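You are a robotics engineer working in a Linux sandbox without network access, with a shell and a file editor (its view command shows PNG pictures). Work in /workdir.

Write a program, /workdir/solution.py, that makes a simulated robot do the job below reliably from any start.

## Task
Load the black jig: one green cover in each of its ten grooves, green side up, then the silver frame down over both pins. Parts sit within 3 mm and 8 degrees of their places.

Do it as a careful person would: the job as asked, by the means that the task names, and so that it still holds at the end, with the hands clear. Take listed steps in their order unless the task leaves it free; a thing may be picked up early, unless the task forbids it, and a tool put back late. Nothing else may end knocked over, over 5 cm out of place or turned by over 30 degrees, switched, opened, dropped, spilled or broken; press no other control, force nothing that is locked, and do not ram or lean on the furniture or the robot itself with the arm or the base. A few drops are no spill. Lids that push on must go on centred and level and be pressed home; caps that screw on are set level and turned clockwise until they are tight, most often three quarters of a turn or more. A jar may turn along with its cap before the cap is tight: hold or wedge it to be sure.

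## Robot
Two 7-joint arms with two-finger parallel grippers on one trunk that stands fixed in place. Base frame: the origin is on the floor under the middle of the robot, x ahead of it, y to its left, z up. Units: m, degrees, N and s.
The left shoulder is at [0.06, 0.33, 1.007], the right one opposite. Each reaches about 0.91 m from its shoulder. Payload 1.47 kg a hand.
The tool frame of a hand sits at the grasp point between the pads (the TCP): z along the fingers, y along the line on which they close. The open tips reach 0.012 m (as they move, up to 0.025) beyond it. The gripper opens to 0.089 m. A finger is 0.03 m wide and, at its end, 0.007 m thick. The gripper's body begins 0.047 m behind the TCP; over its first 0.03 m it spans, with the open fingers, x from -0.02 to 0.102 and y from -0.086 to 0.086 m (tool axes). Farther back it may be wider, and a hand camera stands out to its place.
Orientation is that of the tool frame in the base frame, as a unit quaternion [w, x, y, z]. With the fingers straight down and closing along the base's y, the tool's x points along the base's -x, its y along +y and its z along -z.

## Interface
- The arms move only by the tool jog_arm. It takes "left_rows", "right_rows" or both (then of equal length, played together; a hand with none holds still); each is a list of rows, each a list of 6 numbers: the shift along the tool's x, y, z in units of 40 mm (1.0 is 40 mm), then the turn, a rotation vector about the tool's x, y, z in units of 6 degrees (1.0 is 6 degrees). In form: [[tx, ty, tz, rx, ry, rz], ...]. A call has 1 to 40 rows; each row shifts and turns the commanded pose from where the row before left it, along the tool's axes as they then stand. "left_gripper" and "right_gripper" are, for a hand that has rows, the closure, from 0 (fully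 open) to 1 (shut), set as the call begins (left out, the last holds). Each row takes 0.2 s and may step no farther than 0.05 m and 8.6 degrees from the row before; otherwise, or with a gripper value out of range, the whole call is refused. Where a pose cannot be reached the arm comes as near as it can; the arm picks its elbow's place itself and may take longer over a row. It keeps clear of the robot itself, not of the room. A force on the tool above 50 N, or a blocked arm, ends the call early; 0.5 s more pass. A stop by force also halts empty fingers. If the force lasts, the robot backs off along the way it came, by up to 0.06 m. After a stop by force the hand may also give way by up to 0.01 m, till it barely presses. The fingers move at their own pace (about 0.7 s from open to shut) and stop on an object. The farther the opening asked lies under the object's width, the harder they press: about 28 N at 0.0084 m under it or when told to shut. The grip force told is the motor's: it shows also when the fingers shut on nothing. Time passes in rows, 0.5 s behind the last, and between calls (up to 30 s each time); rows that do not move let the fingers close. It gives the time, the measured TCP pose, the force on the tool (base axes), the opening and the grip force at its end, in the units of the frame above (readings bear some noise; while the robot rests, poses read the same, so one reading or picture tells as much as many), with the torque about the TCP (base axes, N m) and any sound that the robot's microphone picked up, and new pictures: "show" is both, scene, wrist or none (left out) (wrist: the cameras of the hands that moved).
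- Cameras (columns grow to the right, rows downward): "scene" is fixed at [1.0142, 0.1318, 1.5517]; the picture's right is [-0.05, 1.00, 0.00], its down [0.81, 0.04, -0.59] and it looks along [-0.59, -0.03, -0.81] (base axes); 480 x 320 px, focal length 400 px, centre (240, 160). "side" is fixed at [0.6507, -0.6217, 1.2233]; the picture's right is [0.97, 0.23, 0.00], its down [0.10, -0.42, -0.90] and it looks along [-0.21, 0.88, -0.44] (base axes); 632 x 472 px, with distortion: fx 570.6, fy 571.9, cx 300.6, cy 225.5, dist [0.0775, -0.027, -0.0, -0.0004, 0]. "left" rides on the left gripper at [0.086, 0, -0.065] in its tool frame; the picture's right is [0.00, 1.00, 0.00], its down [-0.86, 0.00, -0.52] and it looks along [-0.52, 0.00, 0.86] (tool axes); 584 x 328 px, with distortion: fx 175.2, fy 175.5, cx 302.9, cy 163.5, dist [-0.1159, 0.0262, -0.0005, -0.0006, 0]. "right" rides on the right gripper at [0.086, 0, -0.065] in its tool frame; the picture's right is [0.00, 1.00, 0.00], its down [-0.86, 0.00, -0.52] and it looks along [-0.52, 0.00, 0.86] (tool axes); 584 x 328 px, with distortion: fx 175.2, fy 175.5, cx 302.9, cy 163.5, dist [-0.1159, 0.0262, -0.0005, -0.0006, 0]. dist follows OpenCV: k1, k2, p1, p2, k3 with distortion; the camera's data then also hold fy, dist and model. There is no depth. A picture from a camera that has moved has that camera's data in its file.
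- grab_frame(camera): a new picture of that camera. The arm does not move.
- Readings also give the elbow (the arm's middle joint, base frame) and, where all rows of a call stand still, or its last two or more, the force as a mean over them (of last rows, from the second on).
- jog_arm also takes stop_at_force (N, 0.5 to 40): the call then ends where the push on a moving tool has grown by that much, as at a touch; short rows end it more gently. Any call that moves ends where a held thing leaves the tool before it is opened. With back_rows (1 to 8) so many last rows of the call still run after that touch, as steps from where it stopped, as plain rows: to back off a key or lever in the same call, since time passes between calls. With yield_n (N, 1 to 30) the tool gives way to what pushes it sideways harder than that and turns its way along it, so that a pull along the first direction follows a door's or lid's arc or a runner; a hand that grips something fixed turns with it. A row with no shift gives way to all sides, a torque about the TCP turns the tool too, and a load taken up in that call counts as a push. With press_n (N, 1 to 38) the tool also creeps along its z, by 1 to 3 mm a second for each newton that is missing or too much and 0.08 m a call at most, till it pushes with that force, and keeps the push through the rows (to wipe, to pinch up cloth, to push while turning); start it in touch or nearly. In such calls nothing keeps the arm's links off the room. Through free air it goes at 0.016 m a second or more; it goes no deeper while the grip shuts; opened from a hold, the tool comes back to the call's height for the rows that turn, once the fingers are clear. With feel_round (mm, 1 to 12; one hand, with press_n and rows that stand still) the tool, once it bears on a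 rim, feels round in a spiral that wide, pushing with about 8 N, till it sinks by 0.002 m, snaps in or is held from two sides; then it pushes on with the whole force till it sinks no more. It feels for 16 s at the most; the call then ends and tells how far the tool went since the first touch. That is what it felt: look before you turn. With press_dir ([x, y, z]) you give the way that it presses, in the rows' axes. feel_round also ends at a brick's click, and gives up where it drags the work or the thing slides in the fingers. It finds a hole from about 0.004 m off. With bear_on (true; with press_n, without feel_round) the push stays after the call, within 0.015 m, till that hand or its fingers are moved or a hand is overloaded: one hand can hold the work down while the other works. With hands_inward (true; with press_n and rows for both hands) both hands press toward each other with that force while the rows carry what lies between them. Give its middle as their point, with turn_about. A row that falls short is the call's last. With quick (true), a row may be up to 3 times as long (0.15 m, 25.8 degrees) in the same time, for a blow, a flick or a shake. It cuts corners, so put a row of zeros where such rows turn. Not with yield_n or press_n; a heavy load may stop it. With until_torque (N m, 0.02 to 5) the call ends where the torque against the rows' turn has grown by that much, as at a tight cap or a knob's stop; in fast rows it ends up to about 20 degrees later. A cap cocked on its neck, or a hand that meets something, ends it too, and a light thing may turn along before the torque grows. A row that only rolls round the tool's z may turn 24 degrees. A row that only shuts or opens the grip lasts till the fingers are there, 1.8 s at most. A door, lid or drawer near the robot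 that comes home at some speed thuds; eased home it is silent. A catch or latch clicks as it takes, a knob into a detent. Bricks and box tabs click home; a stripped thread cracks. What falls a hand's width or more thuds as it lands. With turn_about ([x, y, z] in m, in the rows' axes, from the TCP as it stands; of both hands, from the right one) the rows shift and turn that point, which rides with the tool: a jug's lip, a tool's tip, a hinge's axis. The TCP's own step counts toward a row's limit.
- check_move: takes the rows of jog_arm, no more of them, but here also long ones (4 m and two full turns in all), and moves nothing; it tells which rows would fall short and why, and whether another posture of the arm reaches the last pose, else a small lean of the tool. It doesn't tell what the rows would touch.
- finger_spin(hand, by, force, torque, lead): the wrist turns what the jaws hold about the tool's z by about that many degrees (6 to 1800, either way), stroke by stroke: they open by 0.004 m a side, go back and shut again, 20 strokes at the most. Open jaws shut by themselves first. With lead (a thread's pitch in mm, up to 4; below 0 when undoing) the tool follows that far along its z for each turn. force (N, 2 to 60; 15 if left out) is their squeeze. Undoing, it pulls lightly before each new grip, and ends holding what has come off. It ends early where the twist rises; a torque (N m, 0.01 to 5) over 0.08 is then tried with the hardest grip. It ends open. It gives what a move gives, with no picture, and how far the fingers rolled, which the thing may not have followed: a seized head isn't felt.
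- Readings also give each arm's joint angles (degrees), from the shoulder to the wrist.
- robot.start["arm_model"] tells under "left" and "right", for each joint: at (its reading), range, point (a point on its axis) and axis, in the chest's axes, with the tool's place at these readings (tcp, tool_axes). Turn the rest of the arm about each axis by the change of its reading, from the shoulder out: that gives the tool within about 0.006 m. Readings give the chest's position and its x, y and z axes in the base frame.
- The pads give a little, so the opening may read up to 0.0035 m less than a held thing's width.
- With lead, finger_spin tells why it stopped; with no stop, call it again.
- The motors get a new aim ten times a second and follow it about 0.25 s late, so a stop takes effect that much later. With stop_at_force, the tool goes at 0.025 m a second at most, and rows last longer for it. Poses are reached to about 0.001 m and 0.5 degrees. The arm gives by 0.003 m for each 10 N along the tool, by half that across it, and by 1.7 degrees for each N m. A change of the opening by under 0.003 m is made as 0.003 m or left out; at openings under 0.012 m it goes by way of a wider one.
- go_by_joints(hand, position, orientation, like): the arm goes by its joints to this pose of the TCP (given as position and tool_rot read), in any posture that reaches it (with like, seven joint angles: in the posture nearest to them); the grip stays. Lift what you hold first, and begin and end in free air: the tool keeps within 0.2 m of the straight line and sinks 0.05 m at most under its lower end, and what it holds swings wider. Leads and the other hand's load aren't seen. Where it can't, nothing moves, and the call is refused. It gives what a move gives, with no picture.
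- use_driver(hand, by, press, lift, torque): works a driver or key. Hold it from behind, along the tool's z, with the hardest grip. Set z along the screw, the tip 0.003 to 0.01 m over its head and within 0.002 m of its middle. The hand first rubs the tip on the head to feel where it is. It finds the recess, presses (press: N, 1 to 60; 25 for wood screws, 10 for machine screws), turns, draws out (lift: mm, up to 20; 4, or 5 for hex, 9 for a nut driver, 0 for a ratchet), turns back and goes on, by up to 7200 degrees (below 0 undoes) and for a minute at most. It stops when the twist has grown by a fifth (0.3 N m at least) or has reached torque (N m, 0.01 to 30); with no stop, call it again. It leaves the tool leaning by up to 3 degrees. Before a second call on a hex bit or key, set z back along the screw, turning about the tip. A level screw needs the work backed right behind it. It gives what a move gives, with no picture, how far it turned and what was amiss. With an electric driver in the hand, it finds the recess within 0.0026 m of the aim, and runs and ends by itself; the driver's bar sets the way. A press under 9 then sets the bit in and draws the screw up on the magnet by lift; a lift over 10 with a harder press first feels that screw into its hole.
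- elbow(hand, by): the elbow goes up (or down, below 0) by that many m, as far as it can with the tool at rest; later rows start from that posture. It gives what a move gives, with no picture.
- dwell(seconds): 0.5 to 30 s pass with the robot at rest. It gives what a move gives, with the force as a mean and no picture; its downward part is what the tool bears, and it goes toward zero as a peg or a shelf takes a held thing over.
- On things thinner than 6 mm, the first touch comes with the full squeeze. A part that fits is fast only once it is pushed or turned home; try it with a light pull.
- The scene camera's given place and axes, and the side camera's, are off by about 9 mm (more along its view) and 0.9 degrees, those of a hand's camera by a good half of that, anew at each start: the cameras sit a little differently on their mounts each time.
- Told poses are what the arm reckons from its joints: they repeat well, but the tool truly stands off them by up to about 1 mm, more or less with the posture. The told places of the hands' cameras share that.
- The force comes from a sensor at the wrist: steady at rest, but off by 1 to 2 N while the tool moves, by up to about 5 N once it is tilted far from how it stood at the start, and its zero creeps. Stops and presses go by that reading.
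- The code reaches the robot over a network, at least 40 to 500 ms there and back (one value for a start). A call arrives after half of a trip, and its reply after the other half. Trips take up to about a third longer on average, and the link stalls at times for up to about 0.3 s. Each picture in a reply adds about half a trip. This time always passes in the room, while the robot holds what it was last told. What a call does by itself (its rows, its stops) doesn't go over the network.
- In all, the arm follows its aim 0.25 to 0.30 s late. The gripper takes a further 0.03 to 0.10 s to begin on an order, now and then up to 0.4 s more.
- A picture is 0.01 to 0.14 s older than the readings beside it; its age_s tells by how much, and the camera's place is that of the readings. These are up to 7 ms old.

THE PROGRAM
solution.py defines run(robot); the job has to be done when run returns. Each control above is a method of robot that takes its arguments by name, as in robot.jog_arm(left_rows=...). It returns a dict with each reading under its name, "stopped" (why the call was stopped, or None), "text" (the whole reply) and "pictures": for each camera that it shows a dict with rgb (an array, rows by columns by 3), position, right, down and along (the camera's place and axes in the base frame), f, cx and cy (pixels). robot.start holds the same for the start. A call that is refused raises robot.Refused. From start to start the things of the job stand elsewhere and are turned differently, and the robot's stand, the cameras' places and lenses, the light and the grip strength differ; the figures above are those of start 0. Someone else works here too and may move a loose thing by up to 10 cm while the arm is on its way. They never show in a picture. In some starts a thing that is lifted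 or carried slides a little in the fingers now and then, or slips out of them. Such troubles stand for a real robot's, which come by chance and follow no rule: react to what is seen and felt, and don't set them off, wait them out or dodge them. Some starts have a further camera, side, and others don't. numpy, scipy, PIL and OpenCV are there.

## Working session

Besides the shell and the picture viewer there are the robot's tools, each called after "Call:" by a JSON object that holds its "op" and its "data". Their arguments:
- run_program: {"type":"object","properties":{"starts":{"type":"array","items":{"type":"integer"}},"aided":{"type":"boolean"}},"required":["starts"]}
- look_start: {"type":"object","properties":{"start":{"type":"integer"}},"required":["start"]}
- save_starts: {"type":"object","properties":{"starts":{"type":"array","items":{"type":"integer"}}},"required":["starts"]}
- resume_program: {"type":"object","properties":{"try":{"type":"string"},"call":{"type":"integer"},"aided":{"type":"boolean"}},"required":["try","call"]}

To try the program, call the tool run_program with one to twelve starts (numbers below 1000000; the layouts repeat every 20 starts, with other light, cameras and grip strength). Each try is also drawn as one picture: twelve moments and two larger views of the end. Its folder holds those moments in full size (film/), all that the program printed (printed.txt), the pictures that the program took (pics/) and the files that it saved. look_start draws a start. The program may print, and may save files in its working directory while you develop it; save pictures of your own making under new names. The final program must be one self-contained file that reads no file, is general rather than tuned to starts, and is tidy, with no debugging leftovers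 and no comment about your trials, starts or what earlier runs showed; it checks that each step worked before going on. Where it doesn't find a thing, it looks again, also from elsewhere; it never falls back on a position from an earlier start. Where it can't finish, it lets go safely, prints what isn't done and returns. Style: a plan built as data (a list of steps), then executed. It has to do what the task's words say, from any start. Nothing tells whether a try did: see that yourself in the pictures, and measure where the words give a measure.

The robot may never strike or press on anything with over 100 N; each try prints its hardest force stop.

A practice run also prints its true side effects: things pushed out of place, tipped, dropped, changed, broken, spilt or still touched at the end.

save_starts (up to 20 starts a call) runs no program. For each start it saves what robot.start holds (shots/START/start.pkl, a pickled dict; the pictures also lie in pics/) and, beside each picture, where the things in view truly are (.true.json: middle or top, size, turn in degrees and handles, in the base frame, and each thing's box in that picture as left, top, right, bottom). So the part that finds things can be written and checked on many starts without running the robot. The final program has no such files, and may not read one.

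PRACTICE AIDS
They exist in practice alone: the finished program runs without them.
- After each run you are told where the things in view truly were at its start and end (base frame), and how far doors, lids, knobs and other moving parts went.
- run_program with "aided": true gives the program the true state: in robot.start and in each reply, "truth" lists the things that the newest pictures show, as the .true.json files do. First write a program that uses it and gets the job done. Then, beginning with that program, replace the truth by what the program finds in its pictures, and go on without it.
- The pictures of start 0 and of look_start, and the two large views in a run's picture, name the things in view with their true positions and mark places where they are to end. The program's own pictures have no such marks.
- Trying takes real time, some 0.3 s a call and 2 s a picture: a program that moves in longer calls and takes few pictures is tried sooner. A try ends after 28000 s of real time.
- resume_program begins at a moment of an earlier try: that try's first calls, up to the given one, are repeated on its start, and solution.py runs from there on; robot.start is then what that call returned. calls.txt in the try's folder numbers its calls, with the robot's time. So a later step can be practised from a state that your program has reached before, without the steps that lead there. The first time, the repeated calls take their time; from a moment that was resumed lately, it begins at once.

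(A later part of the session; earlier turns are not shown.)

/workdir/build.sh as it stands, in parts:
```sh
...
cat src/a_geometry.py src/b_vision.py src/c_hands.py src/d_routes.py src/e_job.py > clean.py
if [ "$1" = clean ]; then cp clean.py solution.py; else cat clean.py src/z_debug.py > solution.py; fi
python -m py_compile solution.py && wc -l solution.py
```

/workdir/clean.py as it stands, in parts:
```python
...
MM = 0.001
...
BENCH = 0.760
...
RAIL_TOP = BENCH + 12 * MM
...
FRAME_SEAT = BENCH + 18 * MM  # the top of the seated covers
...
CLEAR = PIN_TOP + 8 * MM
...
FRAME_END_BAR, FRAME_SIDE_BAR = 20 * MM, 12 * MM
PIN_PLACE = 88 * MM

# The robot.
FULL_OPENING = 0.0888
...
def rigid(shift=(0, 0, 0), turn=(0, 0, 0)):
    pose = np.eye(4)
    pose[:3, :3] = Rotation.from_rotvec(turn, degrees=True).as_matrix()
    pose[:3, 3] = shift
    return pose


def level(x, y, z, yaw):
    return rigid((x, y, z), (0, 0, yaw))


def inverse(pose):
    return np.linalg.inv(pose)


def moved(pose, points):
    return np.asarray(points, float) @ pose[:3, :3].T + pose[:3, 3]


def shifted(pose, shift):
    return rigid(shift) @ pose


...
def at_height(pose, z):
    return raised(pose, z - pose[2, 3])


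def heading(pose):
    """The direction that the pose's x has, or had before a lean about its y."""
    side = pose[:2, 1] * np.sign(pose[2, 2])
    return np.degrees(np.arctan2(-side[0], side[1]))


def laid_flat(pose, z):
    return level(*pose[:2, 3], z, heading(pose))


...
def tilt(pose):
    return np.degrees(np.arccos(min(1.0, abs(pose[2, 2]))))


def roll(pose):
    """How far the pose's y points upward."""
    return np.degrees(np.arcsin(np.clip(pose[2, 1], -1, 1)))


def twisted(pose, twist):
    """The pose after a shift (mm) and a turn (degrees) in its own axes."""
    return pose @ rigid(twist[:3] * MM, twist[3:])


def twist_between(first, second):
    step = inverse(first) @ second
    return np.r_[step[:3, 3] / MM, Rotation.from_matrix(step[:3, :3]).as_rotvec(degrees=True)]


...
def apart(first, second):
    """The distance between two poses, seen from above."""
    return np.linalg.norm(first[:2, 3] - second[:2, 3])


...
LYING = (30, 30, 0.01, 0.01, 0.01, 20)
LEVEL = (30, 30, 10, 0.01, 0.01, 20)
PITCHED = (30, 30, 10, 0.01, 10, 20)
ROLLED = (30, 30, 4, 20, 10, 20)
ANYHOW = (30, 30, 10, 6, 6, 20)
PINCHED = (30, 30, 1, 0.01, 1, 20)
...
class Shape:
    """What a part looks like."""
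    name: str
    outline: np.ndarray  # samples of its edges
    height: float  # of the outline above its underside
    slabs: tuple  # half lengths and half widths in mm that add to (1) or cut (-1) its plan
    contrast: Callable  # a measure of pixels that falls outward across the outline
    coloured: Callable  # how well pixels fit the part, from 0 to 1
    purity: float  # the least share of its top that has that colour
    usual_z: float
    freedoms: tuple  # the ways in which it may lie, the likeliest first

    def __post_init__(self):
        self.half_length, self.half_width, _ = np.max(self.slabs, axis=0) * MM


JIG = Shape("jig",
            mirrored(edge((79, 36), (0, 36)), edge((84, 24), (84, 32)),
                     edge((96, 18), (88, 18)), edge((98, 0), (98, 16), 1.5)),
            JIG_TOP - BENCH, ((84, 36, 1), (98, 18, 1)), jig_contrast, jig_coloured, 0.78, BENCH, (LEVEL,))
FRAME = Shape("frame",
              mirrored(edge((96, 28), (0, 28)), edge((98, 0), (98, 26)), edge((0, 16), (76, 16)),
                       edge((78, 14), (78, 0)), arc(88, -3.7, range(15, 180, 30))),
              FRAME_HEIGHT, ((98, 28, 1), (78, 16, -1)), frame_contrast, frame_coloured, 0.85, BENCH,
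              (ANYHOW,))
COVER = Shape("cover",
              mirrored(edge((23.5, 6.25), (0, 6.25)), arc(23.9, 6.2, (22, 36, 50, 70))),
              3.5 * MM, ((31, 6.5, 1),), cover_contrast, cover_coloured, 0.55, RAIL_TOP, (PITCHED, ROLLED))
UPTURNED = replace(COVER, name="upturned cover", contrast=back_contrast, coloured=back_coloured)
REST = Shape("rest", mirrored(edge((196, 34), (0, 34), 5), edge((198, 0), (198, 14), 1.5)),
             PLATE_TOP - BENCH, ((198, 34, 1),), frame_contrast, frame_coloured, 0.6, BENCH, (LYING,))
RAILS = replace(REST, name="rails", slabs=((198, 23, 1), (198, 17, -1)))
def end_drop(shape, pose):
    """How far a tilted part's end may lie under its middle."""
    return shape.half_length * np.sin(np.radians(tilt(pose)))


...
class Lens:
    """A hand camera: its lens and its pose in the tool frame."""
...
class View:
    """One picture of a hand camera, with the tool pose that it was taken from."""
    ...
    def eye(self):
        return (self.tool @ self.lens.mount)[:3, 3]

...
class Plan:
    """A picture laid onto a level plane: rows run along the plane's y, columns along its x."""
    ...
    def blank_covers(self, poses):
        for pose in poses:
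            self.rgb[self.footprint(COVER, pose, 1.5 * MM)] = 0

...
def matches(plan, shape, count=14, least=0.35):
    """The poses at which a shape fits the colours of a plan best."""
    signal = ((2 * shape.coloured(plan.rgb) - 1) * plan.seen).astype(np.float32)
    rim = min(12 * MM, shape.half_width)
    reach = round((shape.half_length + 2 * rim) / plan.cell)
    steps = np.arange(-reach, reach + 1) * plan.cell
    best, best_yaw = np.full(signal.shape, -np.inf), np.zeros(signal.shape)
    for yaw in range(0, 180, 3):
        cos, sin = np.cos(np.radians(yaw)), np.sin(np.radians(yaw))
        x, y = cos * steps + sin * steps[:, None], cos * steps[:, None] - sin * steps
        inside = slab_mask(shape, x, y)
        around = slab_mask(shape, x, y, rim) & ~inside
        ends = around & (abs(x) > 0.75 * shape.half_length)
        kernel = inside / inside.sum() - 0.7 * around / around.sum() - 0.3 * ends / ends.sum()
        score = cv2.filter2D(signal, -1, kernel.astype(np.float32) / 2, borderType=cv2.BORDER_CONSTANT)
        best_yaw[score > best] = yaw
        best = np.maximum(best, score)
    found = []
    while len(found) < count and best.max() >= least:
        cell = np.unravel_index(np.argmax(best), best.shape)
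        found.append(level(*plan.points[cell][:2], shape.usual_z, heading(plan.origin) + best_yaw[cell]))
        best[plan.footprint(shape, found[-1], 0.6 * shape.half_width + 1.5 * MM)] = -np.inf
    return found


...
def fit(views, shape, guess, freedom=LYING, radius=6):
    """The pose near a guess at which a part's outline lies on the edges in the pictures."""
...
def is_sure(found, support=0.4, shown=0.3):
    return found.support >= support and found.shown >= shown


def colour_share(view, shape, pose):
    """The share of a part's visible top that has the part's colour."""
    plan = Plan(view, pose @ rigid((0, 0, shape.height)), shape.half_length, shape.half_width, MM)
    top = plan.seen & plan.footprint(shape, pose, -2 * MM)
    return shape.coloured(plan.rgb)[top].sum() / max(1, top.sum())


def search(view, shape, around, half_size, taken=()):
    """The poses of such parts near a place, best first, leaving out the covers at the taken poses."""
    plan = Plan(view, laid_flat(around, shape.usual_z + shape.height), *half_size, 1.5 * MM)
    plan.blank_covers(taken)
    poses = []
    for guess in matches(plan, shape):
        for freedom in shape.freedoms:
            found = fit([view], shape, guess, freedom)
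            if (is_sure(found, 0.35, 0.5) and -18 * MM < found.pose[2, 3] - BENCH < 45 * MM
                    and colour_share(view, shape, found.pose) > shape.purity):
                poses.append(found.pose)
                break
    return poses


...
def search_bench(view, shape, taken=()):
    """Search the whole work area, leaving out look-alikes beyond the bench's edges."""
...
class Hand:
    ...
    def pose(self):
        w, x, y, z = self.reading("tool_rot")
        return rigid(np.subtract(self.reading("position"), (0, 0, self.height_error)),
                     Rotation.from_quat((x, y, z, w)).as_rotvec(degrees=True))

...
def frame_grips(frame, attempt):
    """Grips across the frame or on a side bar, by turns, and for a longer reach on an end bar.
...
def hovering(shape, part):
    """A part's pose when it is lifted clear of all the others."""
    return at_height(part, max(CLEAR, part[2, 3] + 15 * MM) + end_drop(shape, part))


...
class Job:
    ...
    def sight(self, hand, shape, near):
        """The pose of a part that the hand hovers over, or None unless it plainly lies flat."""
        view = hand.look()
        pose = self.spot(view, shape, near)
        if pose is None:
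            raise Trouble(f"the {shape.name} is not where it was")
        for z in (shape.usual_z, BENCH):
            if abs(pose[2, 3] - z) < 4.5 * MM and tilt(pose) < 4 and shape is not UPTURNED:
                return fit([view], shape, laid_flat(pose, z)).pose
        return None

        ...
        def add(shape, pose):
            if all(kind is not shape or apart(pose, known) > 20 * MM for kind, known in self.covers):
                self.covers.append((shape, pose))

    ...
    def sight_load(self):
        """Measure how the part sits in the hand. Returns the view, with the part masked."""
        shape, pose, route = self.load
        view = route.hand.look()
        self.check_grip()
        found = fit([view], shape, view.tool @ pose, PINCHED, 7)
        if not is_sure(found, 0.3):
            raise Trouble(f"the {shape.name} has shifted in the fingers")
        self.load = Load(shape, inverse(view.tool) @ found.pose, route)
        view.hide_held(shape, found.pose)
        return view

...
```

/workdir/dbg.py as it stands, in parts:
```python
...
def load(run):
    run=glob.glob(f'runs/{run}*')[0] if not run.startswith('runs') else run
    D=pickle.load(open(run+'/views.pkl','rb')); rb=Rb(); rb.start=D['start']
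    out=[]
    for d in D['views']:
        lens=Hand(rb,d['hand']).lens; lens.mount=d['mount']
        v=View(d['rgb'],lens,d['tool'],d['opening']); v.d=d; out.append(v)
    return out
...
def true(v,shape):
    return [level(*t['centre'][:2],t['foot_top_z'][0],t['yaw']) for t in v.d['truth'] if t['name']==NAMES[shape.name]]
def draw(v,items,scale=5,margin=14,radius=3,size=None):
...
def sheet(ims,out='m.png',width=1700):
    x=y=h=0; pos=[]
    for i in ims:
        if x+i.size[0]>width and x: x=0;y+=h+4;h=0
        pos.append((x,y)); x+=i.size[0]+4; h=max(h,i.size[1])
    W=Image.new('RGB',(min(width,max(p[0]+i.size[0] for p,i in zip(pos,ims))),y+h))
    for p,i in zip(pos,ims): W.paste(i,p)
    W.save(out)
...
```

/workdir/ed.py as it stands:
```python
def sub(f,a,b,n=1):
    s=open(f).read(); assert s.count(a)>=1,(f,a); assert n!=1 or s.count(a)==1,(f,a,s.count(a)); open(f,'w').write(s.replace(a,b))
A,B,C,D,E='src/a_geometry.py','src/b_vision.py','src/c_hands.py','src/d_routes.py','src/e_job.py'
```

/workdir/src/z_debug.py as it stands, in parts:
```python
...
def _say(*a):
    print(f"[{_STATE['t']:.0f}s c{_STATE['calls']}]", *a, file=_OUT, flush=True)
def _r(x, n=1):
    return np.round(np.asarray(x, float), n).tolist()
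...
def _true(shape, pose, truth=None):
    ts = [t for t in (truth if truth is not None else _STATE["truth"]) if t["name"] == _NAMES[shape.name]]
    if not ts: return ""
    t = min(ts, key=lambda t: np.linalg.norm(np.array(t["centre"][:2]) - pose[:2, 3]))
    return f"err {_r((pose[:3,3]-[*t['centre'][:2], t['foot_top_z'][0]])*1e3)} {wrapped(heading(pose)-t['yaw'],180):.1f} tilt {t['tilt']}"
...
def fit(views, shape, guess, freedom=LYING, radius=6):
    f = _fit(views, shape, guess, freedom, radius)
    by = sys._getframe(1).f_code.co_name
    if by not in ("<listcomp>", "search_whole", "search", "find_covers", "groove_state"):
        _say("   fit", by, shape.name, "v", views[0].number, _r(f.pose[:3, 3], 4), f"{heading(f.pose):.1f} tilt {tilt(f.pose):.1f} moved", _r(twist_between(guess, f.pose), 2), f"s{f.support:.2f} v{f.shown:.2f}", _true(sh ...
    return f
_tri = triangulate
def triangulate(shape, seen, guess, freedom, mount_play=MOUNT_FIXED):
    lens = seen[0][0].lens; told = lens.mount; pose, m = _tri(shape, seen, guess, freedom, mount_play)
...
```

View /workdir/m.png

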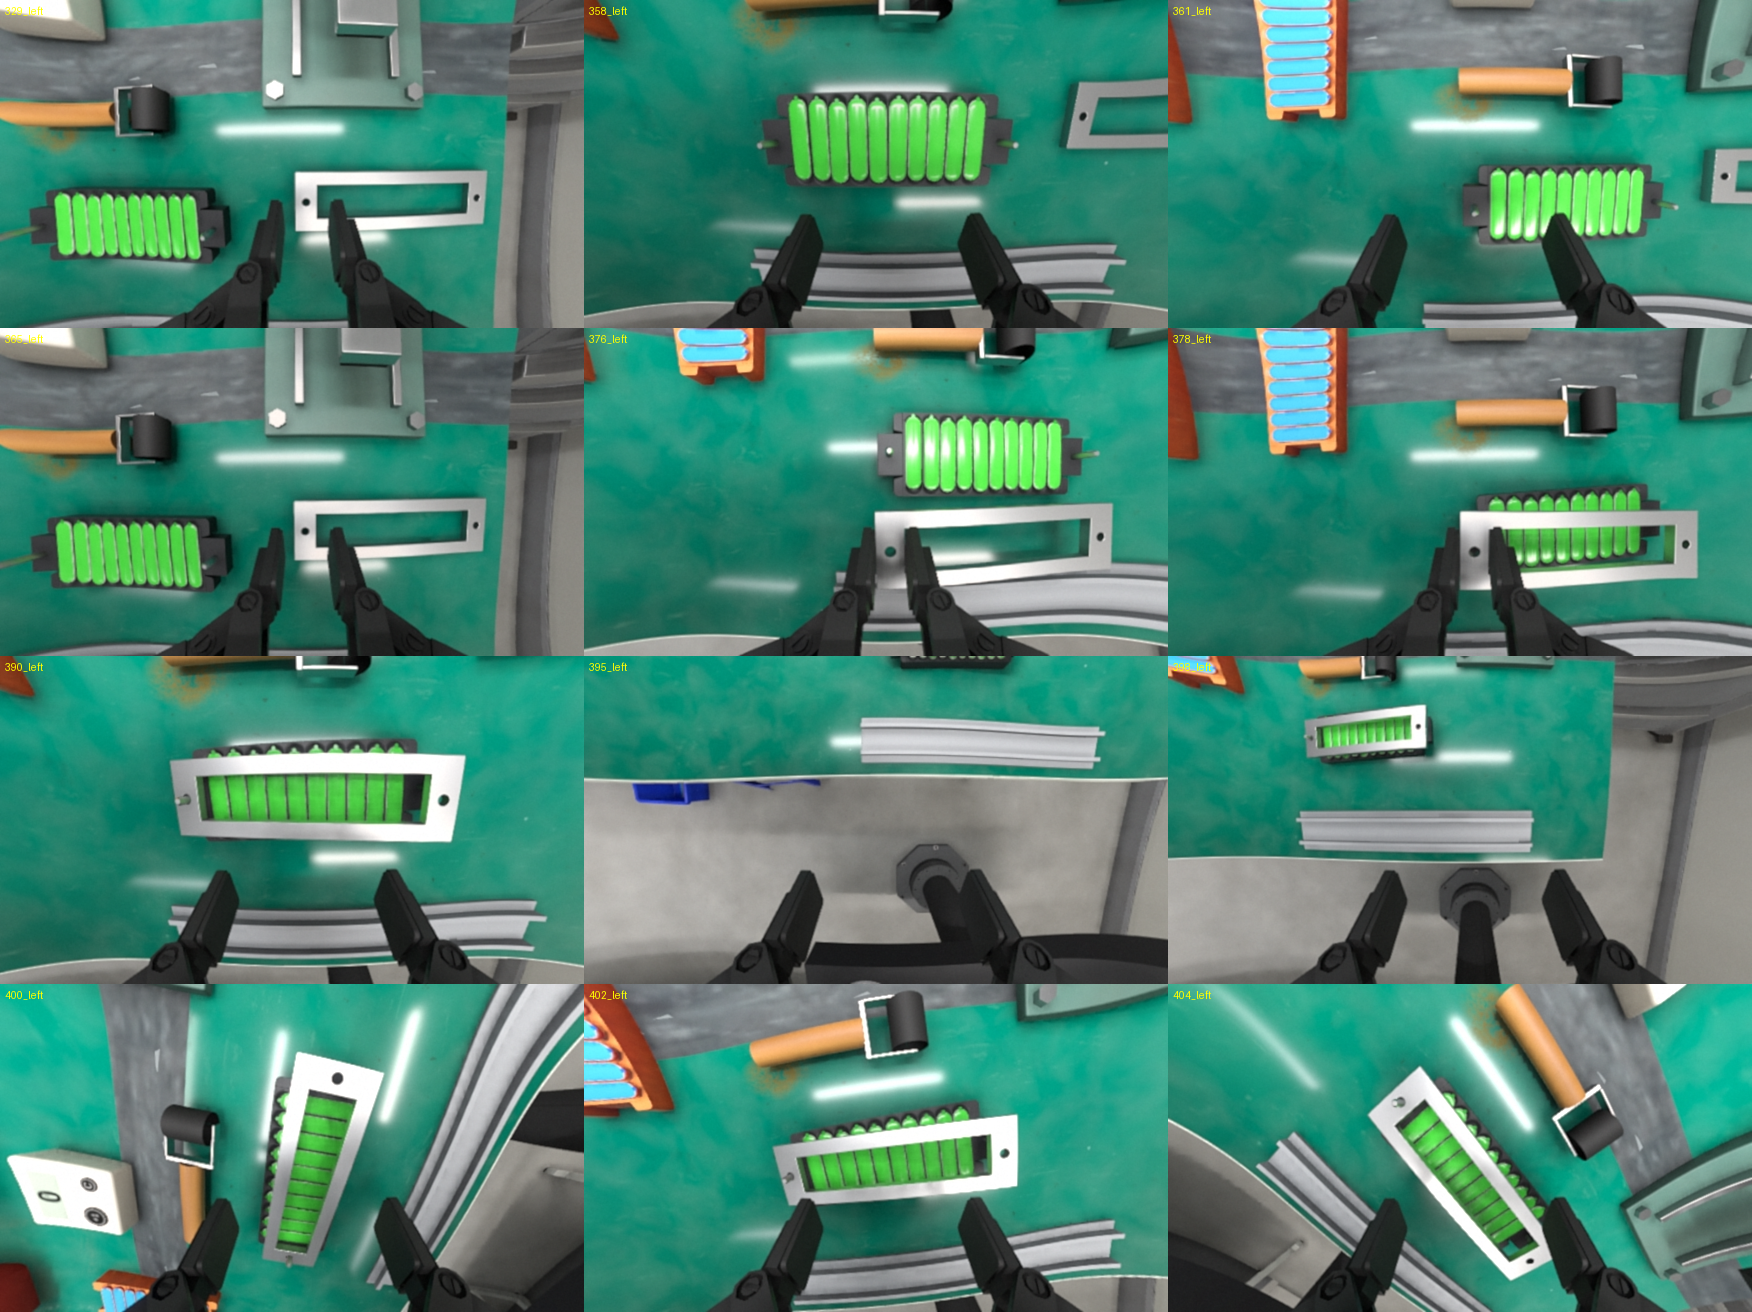

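```bash
cd /workdir; cat src/x_resume.py src/x_frame.py; cat >> dbg.py <<'EOF'
import json
def pic(run, name, opening=FULL_OPENING):
    """A View from a clean run's saved picture (told mount)."""
    meta = json.load(open(f'runs/{run}/pics/{name}.json'))
    rgb = np.asarray(Image.open(f'runs/{run}/pics/{name}.png').convert('RGB'))
    s0 = json.load(open('start0/pics/000_left.json'))
    t0 = rigid((0.4673, 0.3276, 1.0211), Rotation.from_quat((0.0, 1.0, 0.0, 0.001)).as_rotvec(degrees=True))
    mount = Lens(s0, t0).mount
    cam = Lens(meta, np.eye(4)).mount
    tool = cam @ inverse(mount)
    v = View(rgb, Lens(meta, tool), tool, opening); v.d = dict(rgb=rgb); return v
def desc(p): return f"{np.round(p[:3,3],4).tolist()} yaw {heading(p):.1f} pitch {np.degrees(np.arcsin(p[2,0])):.1f} roll {roll(p):.1f}"
EOF
cat > t41.py <<'EOF'
from dbg import *
R='033_start74'
for n in ['361_left','376_left','378_left']:
    v=pic(R,n,0.02 if n!='361_left' else FULL_OPENING)
    print(n,'tool',np.round(v.tool[:3,3],4),heading(v.tool).round(1),tilt(v.tool).round(1))
    f=fit([v],JIG,level(0.75,0.18,BENCH,-90)); print('  jig',desc(f.pose),f.support,f.shown)
    if n!='361_left':
        g=level(*(v.tool[:2,3]+[0.012,-0.088]),0.803,-90)
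        for name,fr in (('pinched',PINCHED),('free',(30,30,10,6,10,20))):
            f=fit([v],FRAME,g,fr,10); f=fit([v],FRAME,f.pose,fr,7); print('  frame',name,desc(f.pose),round(f.support,2),round(f.shown,2))
for n in ['390_left','398_left','400_left','402_left','404_left']:
    v=pic(R,n)
    near=level(0.751,0.179,0.786,-90)
    f=fit([v],FRAME,near,ANYHOW,10); print(n,desc(f.pose),round(f.support,2),round(f.shown,2),round(colour_share(v,FRAME,f.pose),2))
    for z in (BENCH,0.778,0.786):
        sh=replace(FRAME,usual_z=z)
        plan = Plan(v, laid_flat(near, z + FRAME.height), 0.196,0.126, 1.5 * MM)
        gs=matches(plan,sh)
        print('    z',z,len(gs),[(desc(ff.pose),round(ff.support,2),round(ff.shown,2),round(colour_share(v,FRAME,ff.pose),2)) for ff in [fit([v],FRAME,g,ANYHOW) for g in gs[:1]]])
EOF
python3 t41.py
```

```text
_run0 = _run
def _run(robot):
    s = robot.jog_arm(left_rows=[STILL], right_rows=[STILL], show="wrist")
    s["arm_model"] = {'left': {'point': [None, [0.06, 0.33, 0.0]], 'axis': [None, None, None, None, None, None, [0.0016, -0.0004, 1.0]]}, 'right': {'point': [None, [0.06, -0.33, 0.0]], 'axis': [None, None, None, None, None, None, [-0.0001, 0.0003, -1.0]]}}
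    robot.start = s
    _run0(robot)

_KNOWN = {36: dict(left=([[0.004396, -0.856407, -0.516283, 0.081798], [0.999989, 0.003085, 0.003399, 0.000612], [-0.001318, -0.516293, 0.856411, -0.058374], [0.0, 0.0, 0.0, 1.0]], -0.0012),
                   right=([[0.003943, -0.86085, -0.508844, 0.081587], [0.999991, 0.004191, 0.00066, 0.002345], [0.001564, -0.508842, 0.860858, -0.068778], [0.0, 0.0, 0.0, 1.0]], 0.0), home=(0.611, -0.229, 60)),
          37: dict(left=([[0.008143, -0.858901, -0.512077, 0.084712], [0.999964, 0.005787, 0.006196, 0.00042], [-0.002358, -0.512109, 0.858917, -0.055347], [0.0, 0.0, 0.0, 1.0]], -0.0003),
                   right=([[0.001043, -0.860224, -0.509915, 0.084289], [0.999995, 0.002378, -0.001967, -0.001942], [0.002905, -0.50991, 0.860223, -0.062201], [0.0, 0.0, 0.0, 1.0]], -0.0005), home=(0.674, -0.025, 90))}
def _run(robot):
    job = Job(robot); k = _KNOWN[WHICH]
    for hand in job.hands:
        hand.lens.mount, hand.height_error = np.array(k[hand.name][0]), k[hand.name][1]
    job.frame_home = level(*k["home"][:2], BENCH, k["home"][2])
    job.recover()
    print([carry_out(job, s, robot) for s in PLAN[-2:]])
361_left tool [0.7437 0.2691 0.8332] 0.2 27.6
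  jig [0.7449, 0.1781, 0.76] yaw -89.5 pitch -0.0 roll -0.0 0.44642857142857145 0.8285714285714286
376_left tool [0.6739 0.2683 0.834 ] -0.1 28.0
  jig [0.7471, 0.1789, 0.76] yaw -89.8 pitch 0.0 roll -0.0 0.42857142857142855 1.0
  frame pinched [0.6886, 0.1785, 0.8021] yaw -88.5 pitch -3.6 roll 0.0 0.14 0.85
  frame free [0.6886, 0.1785, 0.8033] yaw -88.9 pitch -4.3 roll -1.5 0.16 0.85
378_left tool [0.7454 0.2688 0.8361] -0.9 28.1
  jig [0.7484, 0.1818, 0.76] yaw -86.8 pitch 0.0 roll -0.0 0.375 0.8142857142857143
  frame pinched [0.7594, 0.1793, 0.8062] yaw -87.1 pitch -3.5 roll 0.1 0.24 0.85
  frame free [0.7596, 0.1791, 0.8076] yaw -87.1 pitch -4.4 roll -0.3 0.26 0.85
390_left [0.7464, 0.177, 0.7906] yaw -89.4 pitch 5.7 roll 0.6 0.8 1.0 0.99
    z 0.76 0 []
    z 0.778 1 [('[0.7464, 0.1771, 0.7906] yaw -89.4 pitch 5.8 roll 0.5', np.float64(0.79), np.float64(1.0), np.float64(0.99))]
    z 0.786 1 [('[0.7464, 0.177, 0.7906] yaw -89.4 pitch 5.8 roll 0.3', np.float64(0.85), np.float64(1.0), np.float64(0.99))]
398_left [0.7452, 0.1781, 0.7904] yaw -89.4 pitch 5.9 roll 0.3 0.88 1.0 0.99
    z 0.76 1 [('[0.7458, 0.1788, 0.7892] yaw -89.2 pitch 5.6 roll 0.9', np.float64(0.74), np.float64(1.0), np.float64(0.99))]
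    z 0.778 1 [('[0.7453, 0.1781, 0.7902] yaw -89.3 pitch 5.8 roll 0.4', np.float64(0.69), np.float64(1.0), np.float64(0.99))]
    z 0.786 1 [('[0.7452, 0.1781, 0.7904] yaw -89.3 pitch 5.9 roll 0.3', np.float64(0.89), np.float64(1.0), np.float64(0.99))]
400_left [0.7485, 0.1835, 0.7906] yaw -89.5 pitch 5.8 roll -0.6 0.75 1.0 0.96
    z 0.76 0 []
    z 0.778 1 [('[0.7484, 0.1835, 0.7906] yaw -89.5 pitch 5.8 roll -0.7', np.float64(0.74), np.float64(1.0), np.float64(0.96))]
    z 0.786 1 [('[0.7485, 0.1835, 0.7907] yaw -89.5 pitch 5.8 roll -0.5', np.float64(0.75), np.float64(1.0), np.float64(0.96))]
402_left [0.7461, 0.178, 0.7904] yaw -89.4 pitch 5.9 roll 0.4 0.82 0.91 0.99
    z 0.76 2 [('[0.7871, 0.15, 0.7673] yaw -89.6 pitch -4.5 roll -5.8', np.float64(0.06), np.float64(1.0), np.float64(0.6))]
    z 0.778 2 [('[0.746, 0.1779, 0.7902] yaw -89.4 pitch 6.1 roll 0.1', np.float64(0.62), np.float64(0.91), np.float64(0.99))]
    z 0.786 1 [('[0.7461, 0.178, 0.7904] yaw -89.4 pitch 5.9 roll 0.4', np.float64(0.79), np.float64(0.91), np.float64(0.99))]
404_left [0.7503, 0.1742, 0.7908] yaw -89.5 pitch 5.8 roll 0.0 0.82 0.93 0.99
    z 0.76 2 [('[0.7382, 0.1773, 0.7674] yaw 85.0 pitch 6.5 roll 12.6', np.float64(0.21), np.float64(1.0), np.float64(0.73))]
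    z 0.778 2 [('[0.7503, 0.1742, 0.7907] yaw 90.5 pitch -5.8 roll 0.1', np.float64(0.67), np.float64(0.93), np.float64(0.99))]
    z 0.786 1 [('[0.7503, 0.1742, 0.7908] yaw 90.5 pitch -5.8 roll -0.1', np.float64(0.79), np.float64(0.93), np.float64(0.99))]
```

```bash
cd /workdir; cat > t42.py <<'EOF'
from dbg import *
R='033_start74'
ims=[]
for n in ['376_left','378_left']:
    v=pic(R,n,0.02)
    res=[]
    for dx in (0,0.005,0.01,0.015):
      for dz in (0,-0.008,0.008):
       for p in (0,4,8):
        for yaw in (-90,-87):
            g=level(*(v.tool[:2,3]+[dx,-0.088]),0.803+dz,yaw)@rigid(turn=(0,p,0))
            f=fit([v],FRAME,g,(30,30,10,6,10,20),7); res.append((f.support,f))
    res.sort(key=lambda r:-r[0])
    for s,f in res[:3]:
        print(n,desc(f.pose),round(s,2),'ends z',moved(f.pose,[(0.088,0,0),(-0.088,0,0)]).round(4).tolist(), 'in tool', twist_between(v.tool,f.pose).round(1))
    ims.append(draw(v,[(FRAME,res[0][1].pose)],scale=3,margin=40))
sheet(ims)
EOF
python3 t42.py
```

```text
376_left [0.674, 0.1783, 0.801] yaw -88.9 pitch -2.8 roll -1.0 0.85 ends z [[0.6756, 0.0904, 0.7967], [0.6725, 0.2662, 0.8054]] in tool [-15.1  90.1  28.9 112.5 111.6  31.8]
376_left [0.674, 0.1783, 0.801] yaw -88.9 pitch -2.8 roll -1.0 0.84 ends z [[0.6756, 0.0904, 0.7967], [0.6725, 0.2662, 0.8053]] in tool [-15.1  90.1  28.9 112.5 111.6  31.7]
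376_left [0.674, 0.1783, 0.8011] yaw -88.9 pitch -2.9 roll -1.0 0.84 ends z [[0.6756, 0.0904, 0.7967], [0.6725, 0.2661, 0.8054]] in tool [-15.1  90.1  28.9 112.5 111.6  31.8]
378_left [0.7408, 0.1785, 0.8038] yaw -91.5 pitch -2.0 roll -2.9 0.85 ends z [[0.7383, 0.0906, 0.8008], [0.7434, 0.2664, 0.8069]] in tool [-18.   90.3  27.1 109.2 111.6  32.4]
378_left [0.7408, 0.1785, 0.8038] yaw -91.5 pitch -1.9 roll -3.0 0.84 ends z [[0.7383, 0.0906, 0.8008], [0.7433, 0.2664, 0.8068]] in tool [-18.1  90.3  27.1 109.2 111.6  32.4]
378_left [0.7408, 0.1785, 0.8038] yaw -91.5 pitch -2.0 roll -3.0 0.82 ends z [[0.7383, 0.0906, 0.8008], [0.7434, 0.2664, 0.8069]] in tool [-18.1  90.3  27.1 109.2 111.6  32.5]
```

View /workdir/m.png

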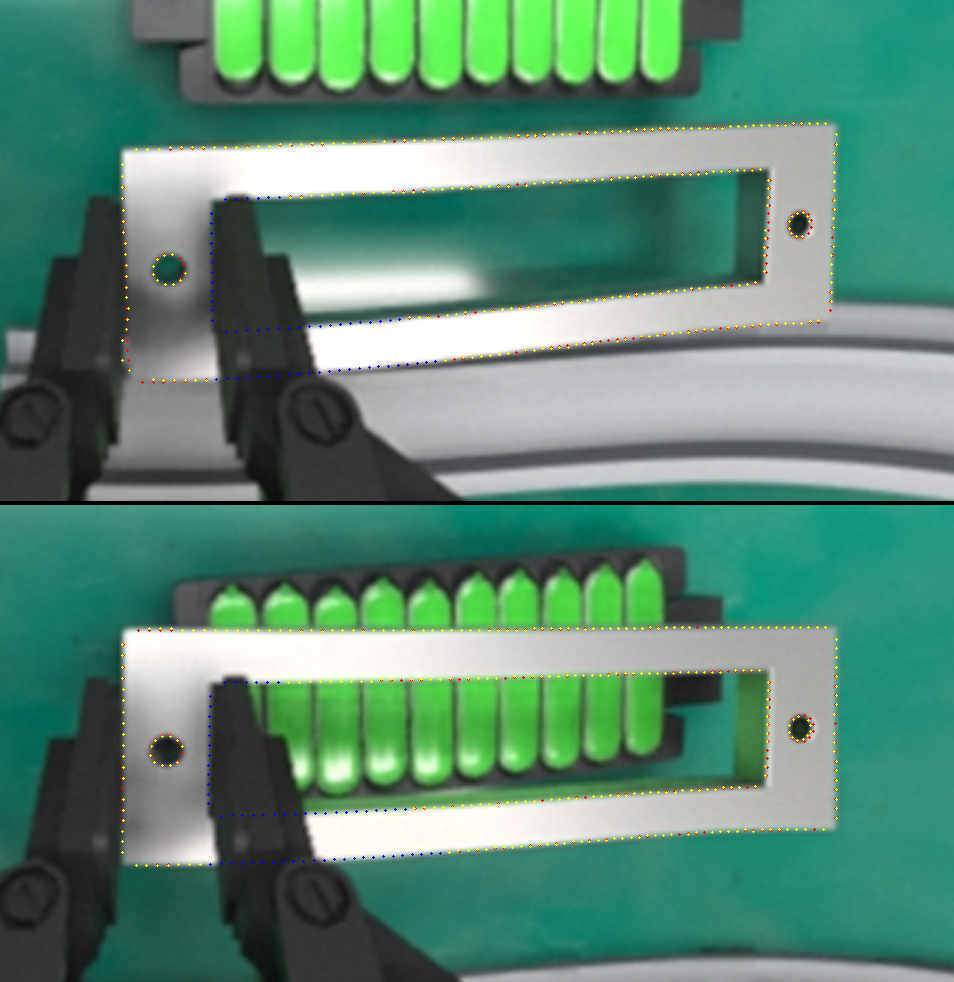

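```bash
cd /workdir; cat > t43.py <<'EOF'
from dbg import *
R='033_start74'
a,b=pic(R,'376_left',0.02),pic(R,'378_left',0.02)
print('tool turn in base',Rotation.from_matrix(b.tool[:3,:3]@a.tool[:3,:3].T).as_rotvec(degrees=True).round(2), (b.tool[:3,3]-a.tool[:3,3]).round(4))
EOF
python3 t43.py; grep -H "fit sight_load frame" runs/0[23]*/debug.txt | sed 's/runs.//; s/.debug.txt//' | awk '{k=$1; sub(/:.*/,"",k); n[k]++; if(n[k]<=2) print}' | sed 's/fit sight_load frame//' | cut -c1-190 | awk '{ if (match($0,/tilt [0-9.]+/)) { t=substr($0,RSTART+5,RLENGTH-5)+0; if (t>0.7) print } }' | tail -40
```

```text
tool turn in base [-0.3  -0.1  -0.81] [0.0715 0.0005 0.0021]
028_start49:[671s c379]     v 83 [0.6279, 0.2147, 0.7982] -96.1 tilt 3.6 moved [0.4, -0.02, -4.78, -0.0, -3.5, -0.06] s0.81 v0.90 
029_start64:[593s c328]     v 72 [0.5804, 0.0797, 0.7986] 90.0 tilt 2.2 moved [-0.44, 0.17, -4.73, -0.0, 2.32, -0.02] s0.87 v0.65 
029_start66:[506s c295]     v 62 [0.6811, 0.18, 0.8006] -90.1 tilt 0.8 moved [-0.15, -0.78, -1.29, 0.0, -0.44, -0.01] s0.68 v0.70 
031_start21:[1544s c644]     v 158 [0.6242, 0.293, 0.8028] -3.1 tilt 0.8 moved [0.31, 0.01, -0.3, 0.0, 0.94, 0.36] s0.81 v0.65 err [0.2, 0.0, -0.2] -0.1 tilt 1
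031_start22:[2298s c919]     v 241 [0.5849, 0.077, 0.8013] 89.6 tilt 2.9 moved [0.72, 0.0, -2.49, 0.0, -2.55, 0.01] s0.71 v0.65 err [-0.1, 2.0, 7.3] -0.4 tilt 4
032_start26:[2265s c848]     v 214 [0.6796, 0.1802, 0.802] -89.7 tilt 1.0 moved [-0.49, -0.41, -0.74, 0.0, -0.84, 0.22] s0.72 v0.81 err [-0.4, 0.2, 0.0] 0.3 tilt 0
032_start37:[946s c426]     v 92 [0.5802, 0.2309, 0.8021] -89.8 tilt 0.8 moved [-0.98, 0.31, -1.88, -0.0, 0.51, -0.06] s0.83 v0.91 err [0.2, -0.1, 0.1] 0.2 tilt 1
```

```bash
cd /workdir; cp -r src src_v6; cp solution.py sol_v6_clean.py; grep -n "usual_z" src/*.py; cat > t44.py <<'EOF'
from ed import *
sub(B, "    usual_z: float\n", "    levels: tuple  # the heights at which it is looked for, the likeliest first\n")
sub(B, '''JIG_TOP - BENCH, ((84, 36, 1), (98, 18, 1)), jig_contrast, jig_coloured, 0.78, BENCH, (LEVEL,))''',
       '''JIG_TOP - BENCH, ((84, 36, 1), (98, 18, 1)), jig_contrast, jig_coloured, 0.78, (BENCH,), (LEVEL,))''')
sub(B, '''frame_contrast, frame_coloured, 0.85, BENCH,
              (ANYHOW,))''', '''frame_contrast, frame_coloured, 0.85,
              (BENCH, FRAME_SEAT + 4 * MM), (ANYHOW,))''')
sub(B, '''3.5 * MM, ((31, 6.5, 1),), cover_contrast, cover_coloured, 0.55, RAIL_TOP, (PITCHED, ROLLED))''',
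       '''3.5 * MM, ((31, 6.5, 1),), cover_contrast, cover_coloured, 0.55, (RAIL_TOP,), (PITCHED, ROLLED))''')
sub(B, "frame_contrast, frame_coloured, 0.6, BENCH, (LYING,))", "frame_contrast, frame_coloured, 0.6, (BENCH,), (LYING,))")
sub(B, '''    """The poses at which a shape fits the colours of a plan best."""''',
       '''    """The poses at which a shape's top fits the colours of a plan best."""''')
sub(B, '''        found.append(level(*plan.points[cell][:2], shape.usual_z, heading(plan.origin) + best_yaw[cell]))
''', '''        found.append(level(*plan.points[cell] - (0, 0, shape.height), heading(plan.origin) + best_yaw[cell]))
''')
sub(B, '''    plan = Plan(view, laid_flat(around, shape.usual_z + shape.height), *half_size, 1.5 * MM)
    plan.blank_covers(taken)
    poses = []
    for guess in matches(plan, shape):
        for freedom in shape.freedoms:
            found = fit([view], shape, guess, freedom)
            if (is_sure(found, 0.35, 0.5) and -18 * MM < found.pose[2, 3] - BENCH < 45 * MM
                    and colour_share(view, shape, found.pose) > shape.purity):
                poses.append(found.pose)
                break
    return poses
''', '''    for z in shape.levels:
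        plan = Plan(view, laid_flat(around, z + shape.height), *half_size, 1.5 * MM)
        plan.blank_covers(taken)
        poses = [pose for guess in matches(plan, shape) if (pose := confirm(view, shape, guess)) is not None]
        if poses:
            return poses
    return []
''')
sub(B, '''def search(view, shape, around''', '''def confirm(view, shape, guess):
    """The pose of a part that truly lies near a guess, or None."""
    for freedom in shape.freedoms:
        found = fit([view], shape, guess, freedom)
        if (is_sure(found, 0.35, 0.5) and -18 * MM < found.pose[2, 3] - BENCH < 45 * MM
                and colour_share(view, shape, found.pose) > shape.purity):
            return found.pose
    return None


def fit_held(view, shape, pose):
    """Fit a part in the hand, given its pose in the tool frame. The long frame may sag about the grip."""
    pivot = rigid((inverse(pose)[0, 3], 0, 0))
    guesses = [view.tool @ pose @ pivot @ rigid(turn=(0, sag, 0)) @ inverse(pivot)
               for sag in (np.arange(-6, 6.1, 1.5) if shape is FRAME else (0,))]
    return max((fit([view], shape, guess, PINCHED, 7) for guess in guesses), key=lambda found: found.support)


def search(view, shape, around''')
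sub(E, "found = fit([view], shape, view.tool @ pose, PINCHED, 7)", "found = fit_held(view, shape, pose)")
sub(E, "for z in (shape.usual_z, BENCH):", "for z in (shape.levels[0], BENCH):")
sub(D, '''    """A part's pose when it is lifted clear of all the others."""
    return at_height(part, max(CLEAR, part[2, 3] + 15 * MM) + end_drop(shape, part))
''', '''    """A part's pose when it is lifted clear of all the others, even if it sags in the fingers."""
    sag = FRAME_SAG if shape is FRAME else 0
    return at_height(part, max(CLEAR, part[2, 3] + 15 * MM) + end_drop(shape, part) + sag)
''')
sub(A, "PIN_PLACE = 88 * MM\n", "FRAME_SAG = 14 * MM  # how far its free end may sink when it is held by the other\nPIN_PLACE = 88 * MM\n")
sub('src/z_debug.py', '''"search_whole", "search", "find_covers"''', '''"search_whole", "confirm", "<genexpr>", "find_covers"''')
sub('src/z_debug.py', '''_tri = triangulate
''', '''_fit_held = fit_held
def fit_held(view, shape, pose):
    f = _fit_held(view, shape, pose); guess = view.tool @ pose
    _say("   fit sight_load", shape.name, "v", view.number, _r(f.pose[:3, 3], 4), f"{heading(f.pose):.1f} tilt {tilt(f.pose):.1f} moved", _r(twist_between(guess, f.pose), 2), f"s{f.support:.2f} v{f.shown:.2f}", _true(shape, f.pose))
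    return f
_tri = triangulate
''')
EOF
python3 t44.py; ./build.sh; awk 'length>110 {print FILENAME": "FNR": "$0}' clean.py; grep -n "matches(" clean.py
```

```text
src/b_vision.py:99:    usual_z: float
src/b_vision.py:278:        found.append(level(*plan.points[cell][:2], shape.usual_z, heading(plan.origin) + best_yaw[cell]))
src/b_vision.py:374:    plan = Plan(view, laid_flat(around, shape.usual_z + shape.height), *half_size, 1.5 * MM)
src/e_job.py:151:        for z in (shape.usual_z, BENCH):
1645 solution.py
417:def matches(plan, shape, count=14, least=0.35):
554:        poses = [pose for guess in matches(plan, shape) if (pose := confirm(view, shape, guess)) is not None]
712:    for pose in matches(plan, COVER, 3):
```

```bash
cd /workdir; cat > t45.py <<'EOF'
from dbg import *
import time
# (a) the second level: what does it add?
hi = replace(FRAME, levels=FRAME.levels[1:]); lo = replace(FRAME, levels=FRAME.levels[:1])
n=add=bad=0; t0=time.time()
for run in sorted(glob.glob('runs/03[12]_*')):
    V=load(run); seen=set()
    for k,v in enumerate(V):
        if v.d['by']!='look_at' or not v.d['truth']: continue
        key=(v.d['hand'],)+tuple(np.round(v.tool[:3,3]/0.02).astype(int))
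        tr=true(v,FRAME)
        key+= tuple(np.round(tr[0][:3,3]/0.01).astype(int)) if tr else ()
        if key in seen or (v.tool[2,3]<0.9 and k%4): continue
        seen.add(key); n+=1
        if search_bench(v,lo): continue
        for p in search_bench(v,hi):
            add+=1
            ok = tr and apart(p,tr[0])<0.012
            bad+= not ok
            print(run[5:],k,'ok' if ok else 'FALSE',desc(p),[desc(t) for t in tr])
    print(run,n,add,bad,round(time.time()-t0),flush=True)
    if time.time()-t0>480: break
EOF
timeout 570 python3 t45.py
```

```text
031_start21 160 ok [0.6195, 0.2236, 0.7762] yaw 176.0 pitch 0.2 roll 0.2 ['[0.619, 0.224, 0.778] yaw -4.0 pitch -0.0 roll 0.0']
runs/031_start21 25 1 0 76
runs/031_start22 51 1 0 160
runs/031_start28 80 1 0 235
031_start40 136 FALSE [0.5794, 0.1561, 0.7829] yaw 85.2 pitch -0.4 roll 0.4 ['[0.692, -0.022, 0.76] yaw 82.0 pitch 0.0 roll 0.0']
runs/031_start40 107 2 1 300
032_start26 216 ok [0.7504, 0.1802, 0.7773] yaw 89.9 pitch -0.6 roll 0.1 ['[0.751, 0.18, 0.778] yaw -90.0 pitch -0.0 roll 0.0']
runs/032_start26 137 3 1 368
032_start33 48 FALSE [0.5836, 0.2895, 0.7981] yaw 92.7 pitch -0.3 roll -11.6 ['[0.744, 0.057, 0.76] yaw -114.0 pitch -0.0 roll 0.0']
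032_start33 342 ok [0.6717, 0.3632, 0.7755] yaw 102.5 pitch 2.1 roll -15.7 ['[0.669, 0.368, 0.76] yaw -78.0 pitch -0.0 roll 0.0']
032_start33 360 ok [0.7257, 0.3817, 0.7773] yaw 103.6 pitch 0.0 roll -0.2 ['[0.726, 0.382, 0.778] yaw -76.0 pitch -0.0 roll 0.0']
runs/032_start33 176 6 2 500
```

```bash
cd /workdir; cat > t46.py <<'EOF'
from dbg import *
import re
R='033_start74'
v=pic(R,'376_left',0.02)
# nominal end-bar grip
for g in frame_grips(level(0,0,BENCH,0),0):
    if g.width==FRAME_END_BAR and abs(tilt(g.tool)-28)<1:
        pose=inverse(g.tool)
        if apart(v.tool@pose,level(0.674,0.178,0,0))<0.03:
            for off in ((0,0,0),(0,0,0.004),(0.003,0,0.004),(-0.003,0,0.004)):
                p=inverse(v.tool)@shifted(v.tool@pose,off)
                f=fit([v],FRAME,v.tool@p,PINCHED,7); print('old',desc(f.pose),round(f.support,2),end=' | ')
                f=fit_held(v,FRAME,p); print('new',desc(f.pose),round(f.support,2))
# earlier runs: first sight of a held frame
for run in sorted(glob.glob('runs/02[89]_*')+glob.glob('runs/03[12]_*')):
    L=[l for l in open(run+'/debug.txt') if 'fit sight_load frame' in l]
    if not L: continue
    V=load(run)
    for l in L[:1]:
        m=re.search(r'v (\d+) (\[.*?\]) (\S+) tilt (\S+) moved (\[.*?\]) s(\S+)',l); v=V[int(m[1])]
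        xyz,yaw,mv=eval(m[2]),float(m[3]),np.array(eval(m[5]))
        found=level(*xyz,yaw)@rigid(turn=(0,mv[4],0)); guess=found@inverse(twisted(np.eye(4),mv))
        old=fit([v],FRAME,guess,PINCHED,7); new=fit_held(v,FRAME,inverse(v.tool)@guess)
        print(run[5:],'old s%.2f tilt %.1f'%(old.support,tilt(old.pose)),'new s%.2f tilt %.1f'%(new.support,tilt(new.pose)),twist_between(old.pose,new.pose).round(1),flush=True)
EOF
timeout 500 python3 t46.py
```

```text
old [0.6743, 0.1784, 0.8016] yaw -89.1 pitch -3.0 roll -0.0 0.68 | new [0.6743, 0.1784, 0.8016] yaw -89.1 pitch -3.0 roll -0.0 0.68
old [0.6747, 0.178, 0.8029] yaw -88.7 pitch -1.7 roll -0.0 0.31 | new [0.6743, 0.1784, 0.8017] yaw -89.1 pitch -3.3 roll 0.0 0.75
old [0.6826, 0.1771, 0.806] yaw -94.3 pitch -0.8 roll -0.1 0.1 | new [0.6756, 0.1777, 0.8066] yaw -88.3 pitch 0.2 roll -0.1 0.32
old [0.6751, 0.1778, 0.805] yaw -88.4 pitch -0.2 roll -0.0 0.35 | new [0.6743, 0.1783, 0.8014] yaw -89.1 pitch -3.2 roll 0.0 0.76
028_start49 old s0.72 tilt 0.2 new s0.73 tilt 0.1 [-0.  -0.  -0.1 -0.  -0.1 -0. ]
028_start50 old s0.81 tilt 0.2 new s0.83 tilt 0.4 [ 0.1  0.  -0.1 -0.   0.2  0. ]
028_start51 old s0.69 tilt 0.3 new s0.73 tilt 0.2 [-0.   0.1  0.1 -0.   0.1 -0. ]
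028_start52 old s0.79 tilt 0.2 new s0.80 tilt 0.3 [-0.   0.   0.  -0.  -0.1 -0. ]
028_start53 old s0.28 tilt 1.5 new s0.74 tilt 4.1 [-0.2 -1.3 -4.6  0.1  2.5 -0.7]
028_start54 old s0.89 tilt 0.2 new s0.89 tilt 0.2 [-0. -0.  0. -0. -0.  0.]
028_start55 old s0.80 tilt 0.6 new s0.88 tilt 0.5 [ 0.   0.  -0.  -0.  -0.1  0. ]
028_start56 old s0.82 tilt 0.2 new s0.82 tilt 0.1 [-0.   0.  -0.   0.  -0.1  0. ]
028_start57 old s0.89 tilt 0.1 new s0.89 tilt 0.2 [ 0.  -0.  -0.   0.   0.1 -0. ]
028_start58 old s0.82 tilt 0.4 new s0.82 tilt 0.4 [-0. -0. -0.  0.  0. -0.]
028_start59 old s0.85 tilt 0.2 new s0.88 tilt 0.4 [ 0.1 -0.  -0.1 -0.   0.2 -0. ]
028_start60 old s0.75 tilt 0.6 new s0.75 tilt 0.6 [-0.  0.  0.  0. -0.  0.]
029_start62 old s0.82 tilt 0.1 new s0.85 tilt 0.2 [ 0.   0.  -0.  -0.   0.1 -0. ]
029_start63 old s0.63 tilt 0.2 new s0.63 tilt 0.2 [ 0. -0. -0.  0. -0. -0.]
029_start64 old s0.81 tilt 2.3 new s0.87 tilt 2.1 [-0.   0.  -0.1  0.  -0.2 -0. ]
029_start65 old s0.87 tilt 0.3 new s0.88 tilt 0.6 [ 0.1 -0.  -0.1  0.   0.3  0. ]
029_start66 old s0.60 tilt 0.8 new s0.63 tilt 0.7 [-0.1  0.1  0.2 -0.   0.  -0. ]
029_start67 old s0.74 tilt 0.7 new s0.77 tilt 0.6 [ 0.  -0.  -0.1  0.  -0.1  0. ]
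029_start68 old s0.82 tilt 0.6 new s0.83 tilt 0.6 [-0.  0. -0. -0. -0.  0.]
029_start69 old s0.76 tilt 0.2 new s0.77 tilt 0.2 [-0. -0.  0. -0. -0.  0.]
029_start70 old s0.81 tilt 0.2 new s0.81 tilt 0.2 [ 0. -0. -0. -0.  0.  0.]
029_start71 old s0.77 tilt 0.2 new s0.82 tilt 0.2 [ 0.  -0.  -0.1  0.  -0.   0. ]
029_start72 old s0.76 tilt 0.5 new s0.79 tilt 0.3 [-0.1 -0.   0.  -0.  -0.1 -0. ]
031_start21 old s0.79 tilt 0.8 new s0.86 tilt 1.0 [ 0.1  0.  -0.1  0.   0.2 -0. ]
031_start22 old s0.77 tilt 2.9 new s0.77 tilt 2.5 [-0.   0.   0.4 -0.   0.4 -0. ]
031_start28 old s0.83 tilt 0.1 new s0.84 tilt 0.3 [ 0.  -0.  -0.  -0.  -0.1 -0. ]
032_start26 old s0.68 tilt 1.0 new s0.71 tilt 1.0 [ 0.1 -0.1 -0.2  0.  -0.   0. ]
032_start33 old s0.91 tilt 0.3 new s0.91 tilt 0.2 [-0.   0.1  0.1 -0.   0.1 -0. ]
032_start37 old s0.80 tilt 0.8 new s0.86 tilt 0.7 [-0.   0.   0.1  0.  -0.1  0. ]
032_start40 old s0.65 tilt 0.1 new s0.88 tilt 0.1 [ 0.  -0.   0.   0.   0.2 -0. ]
```

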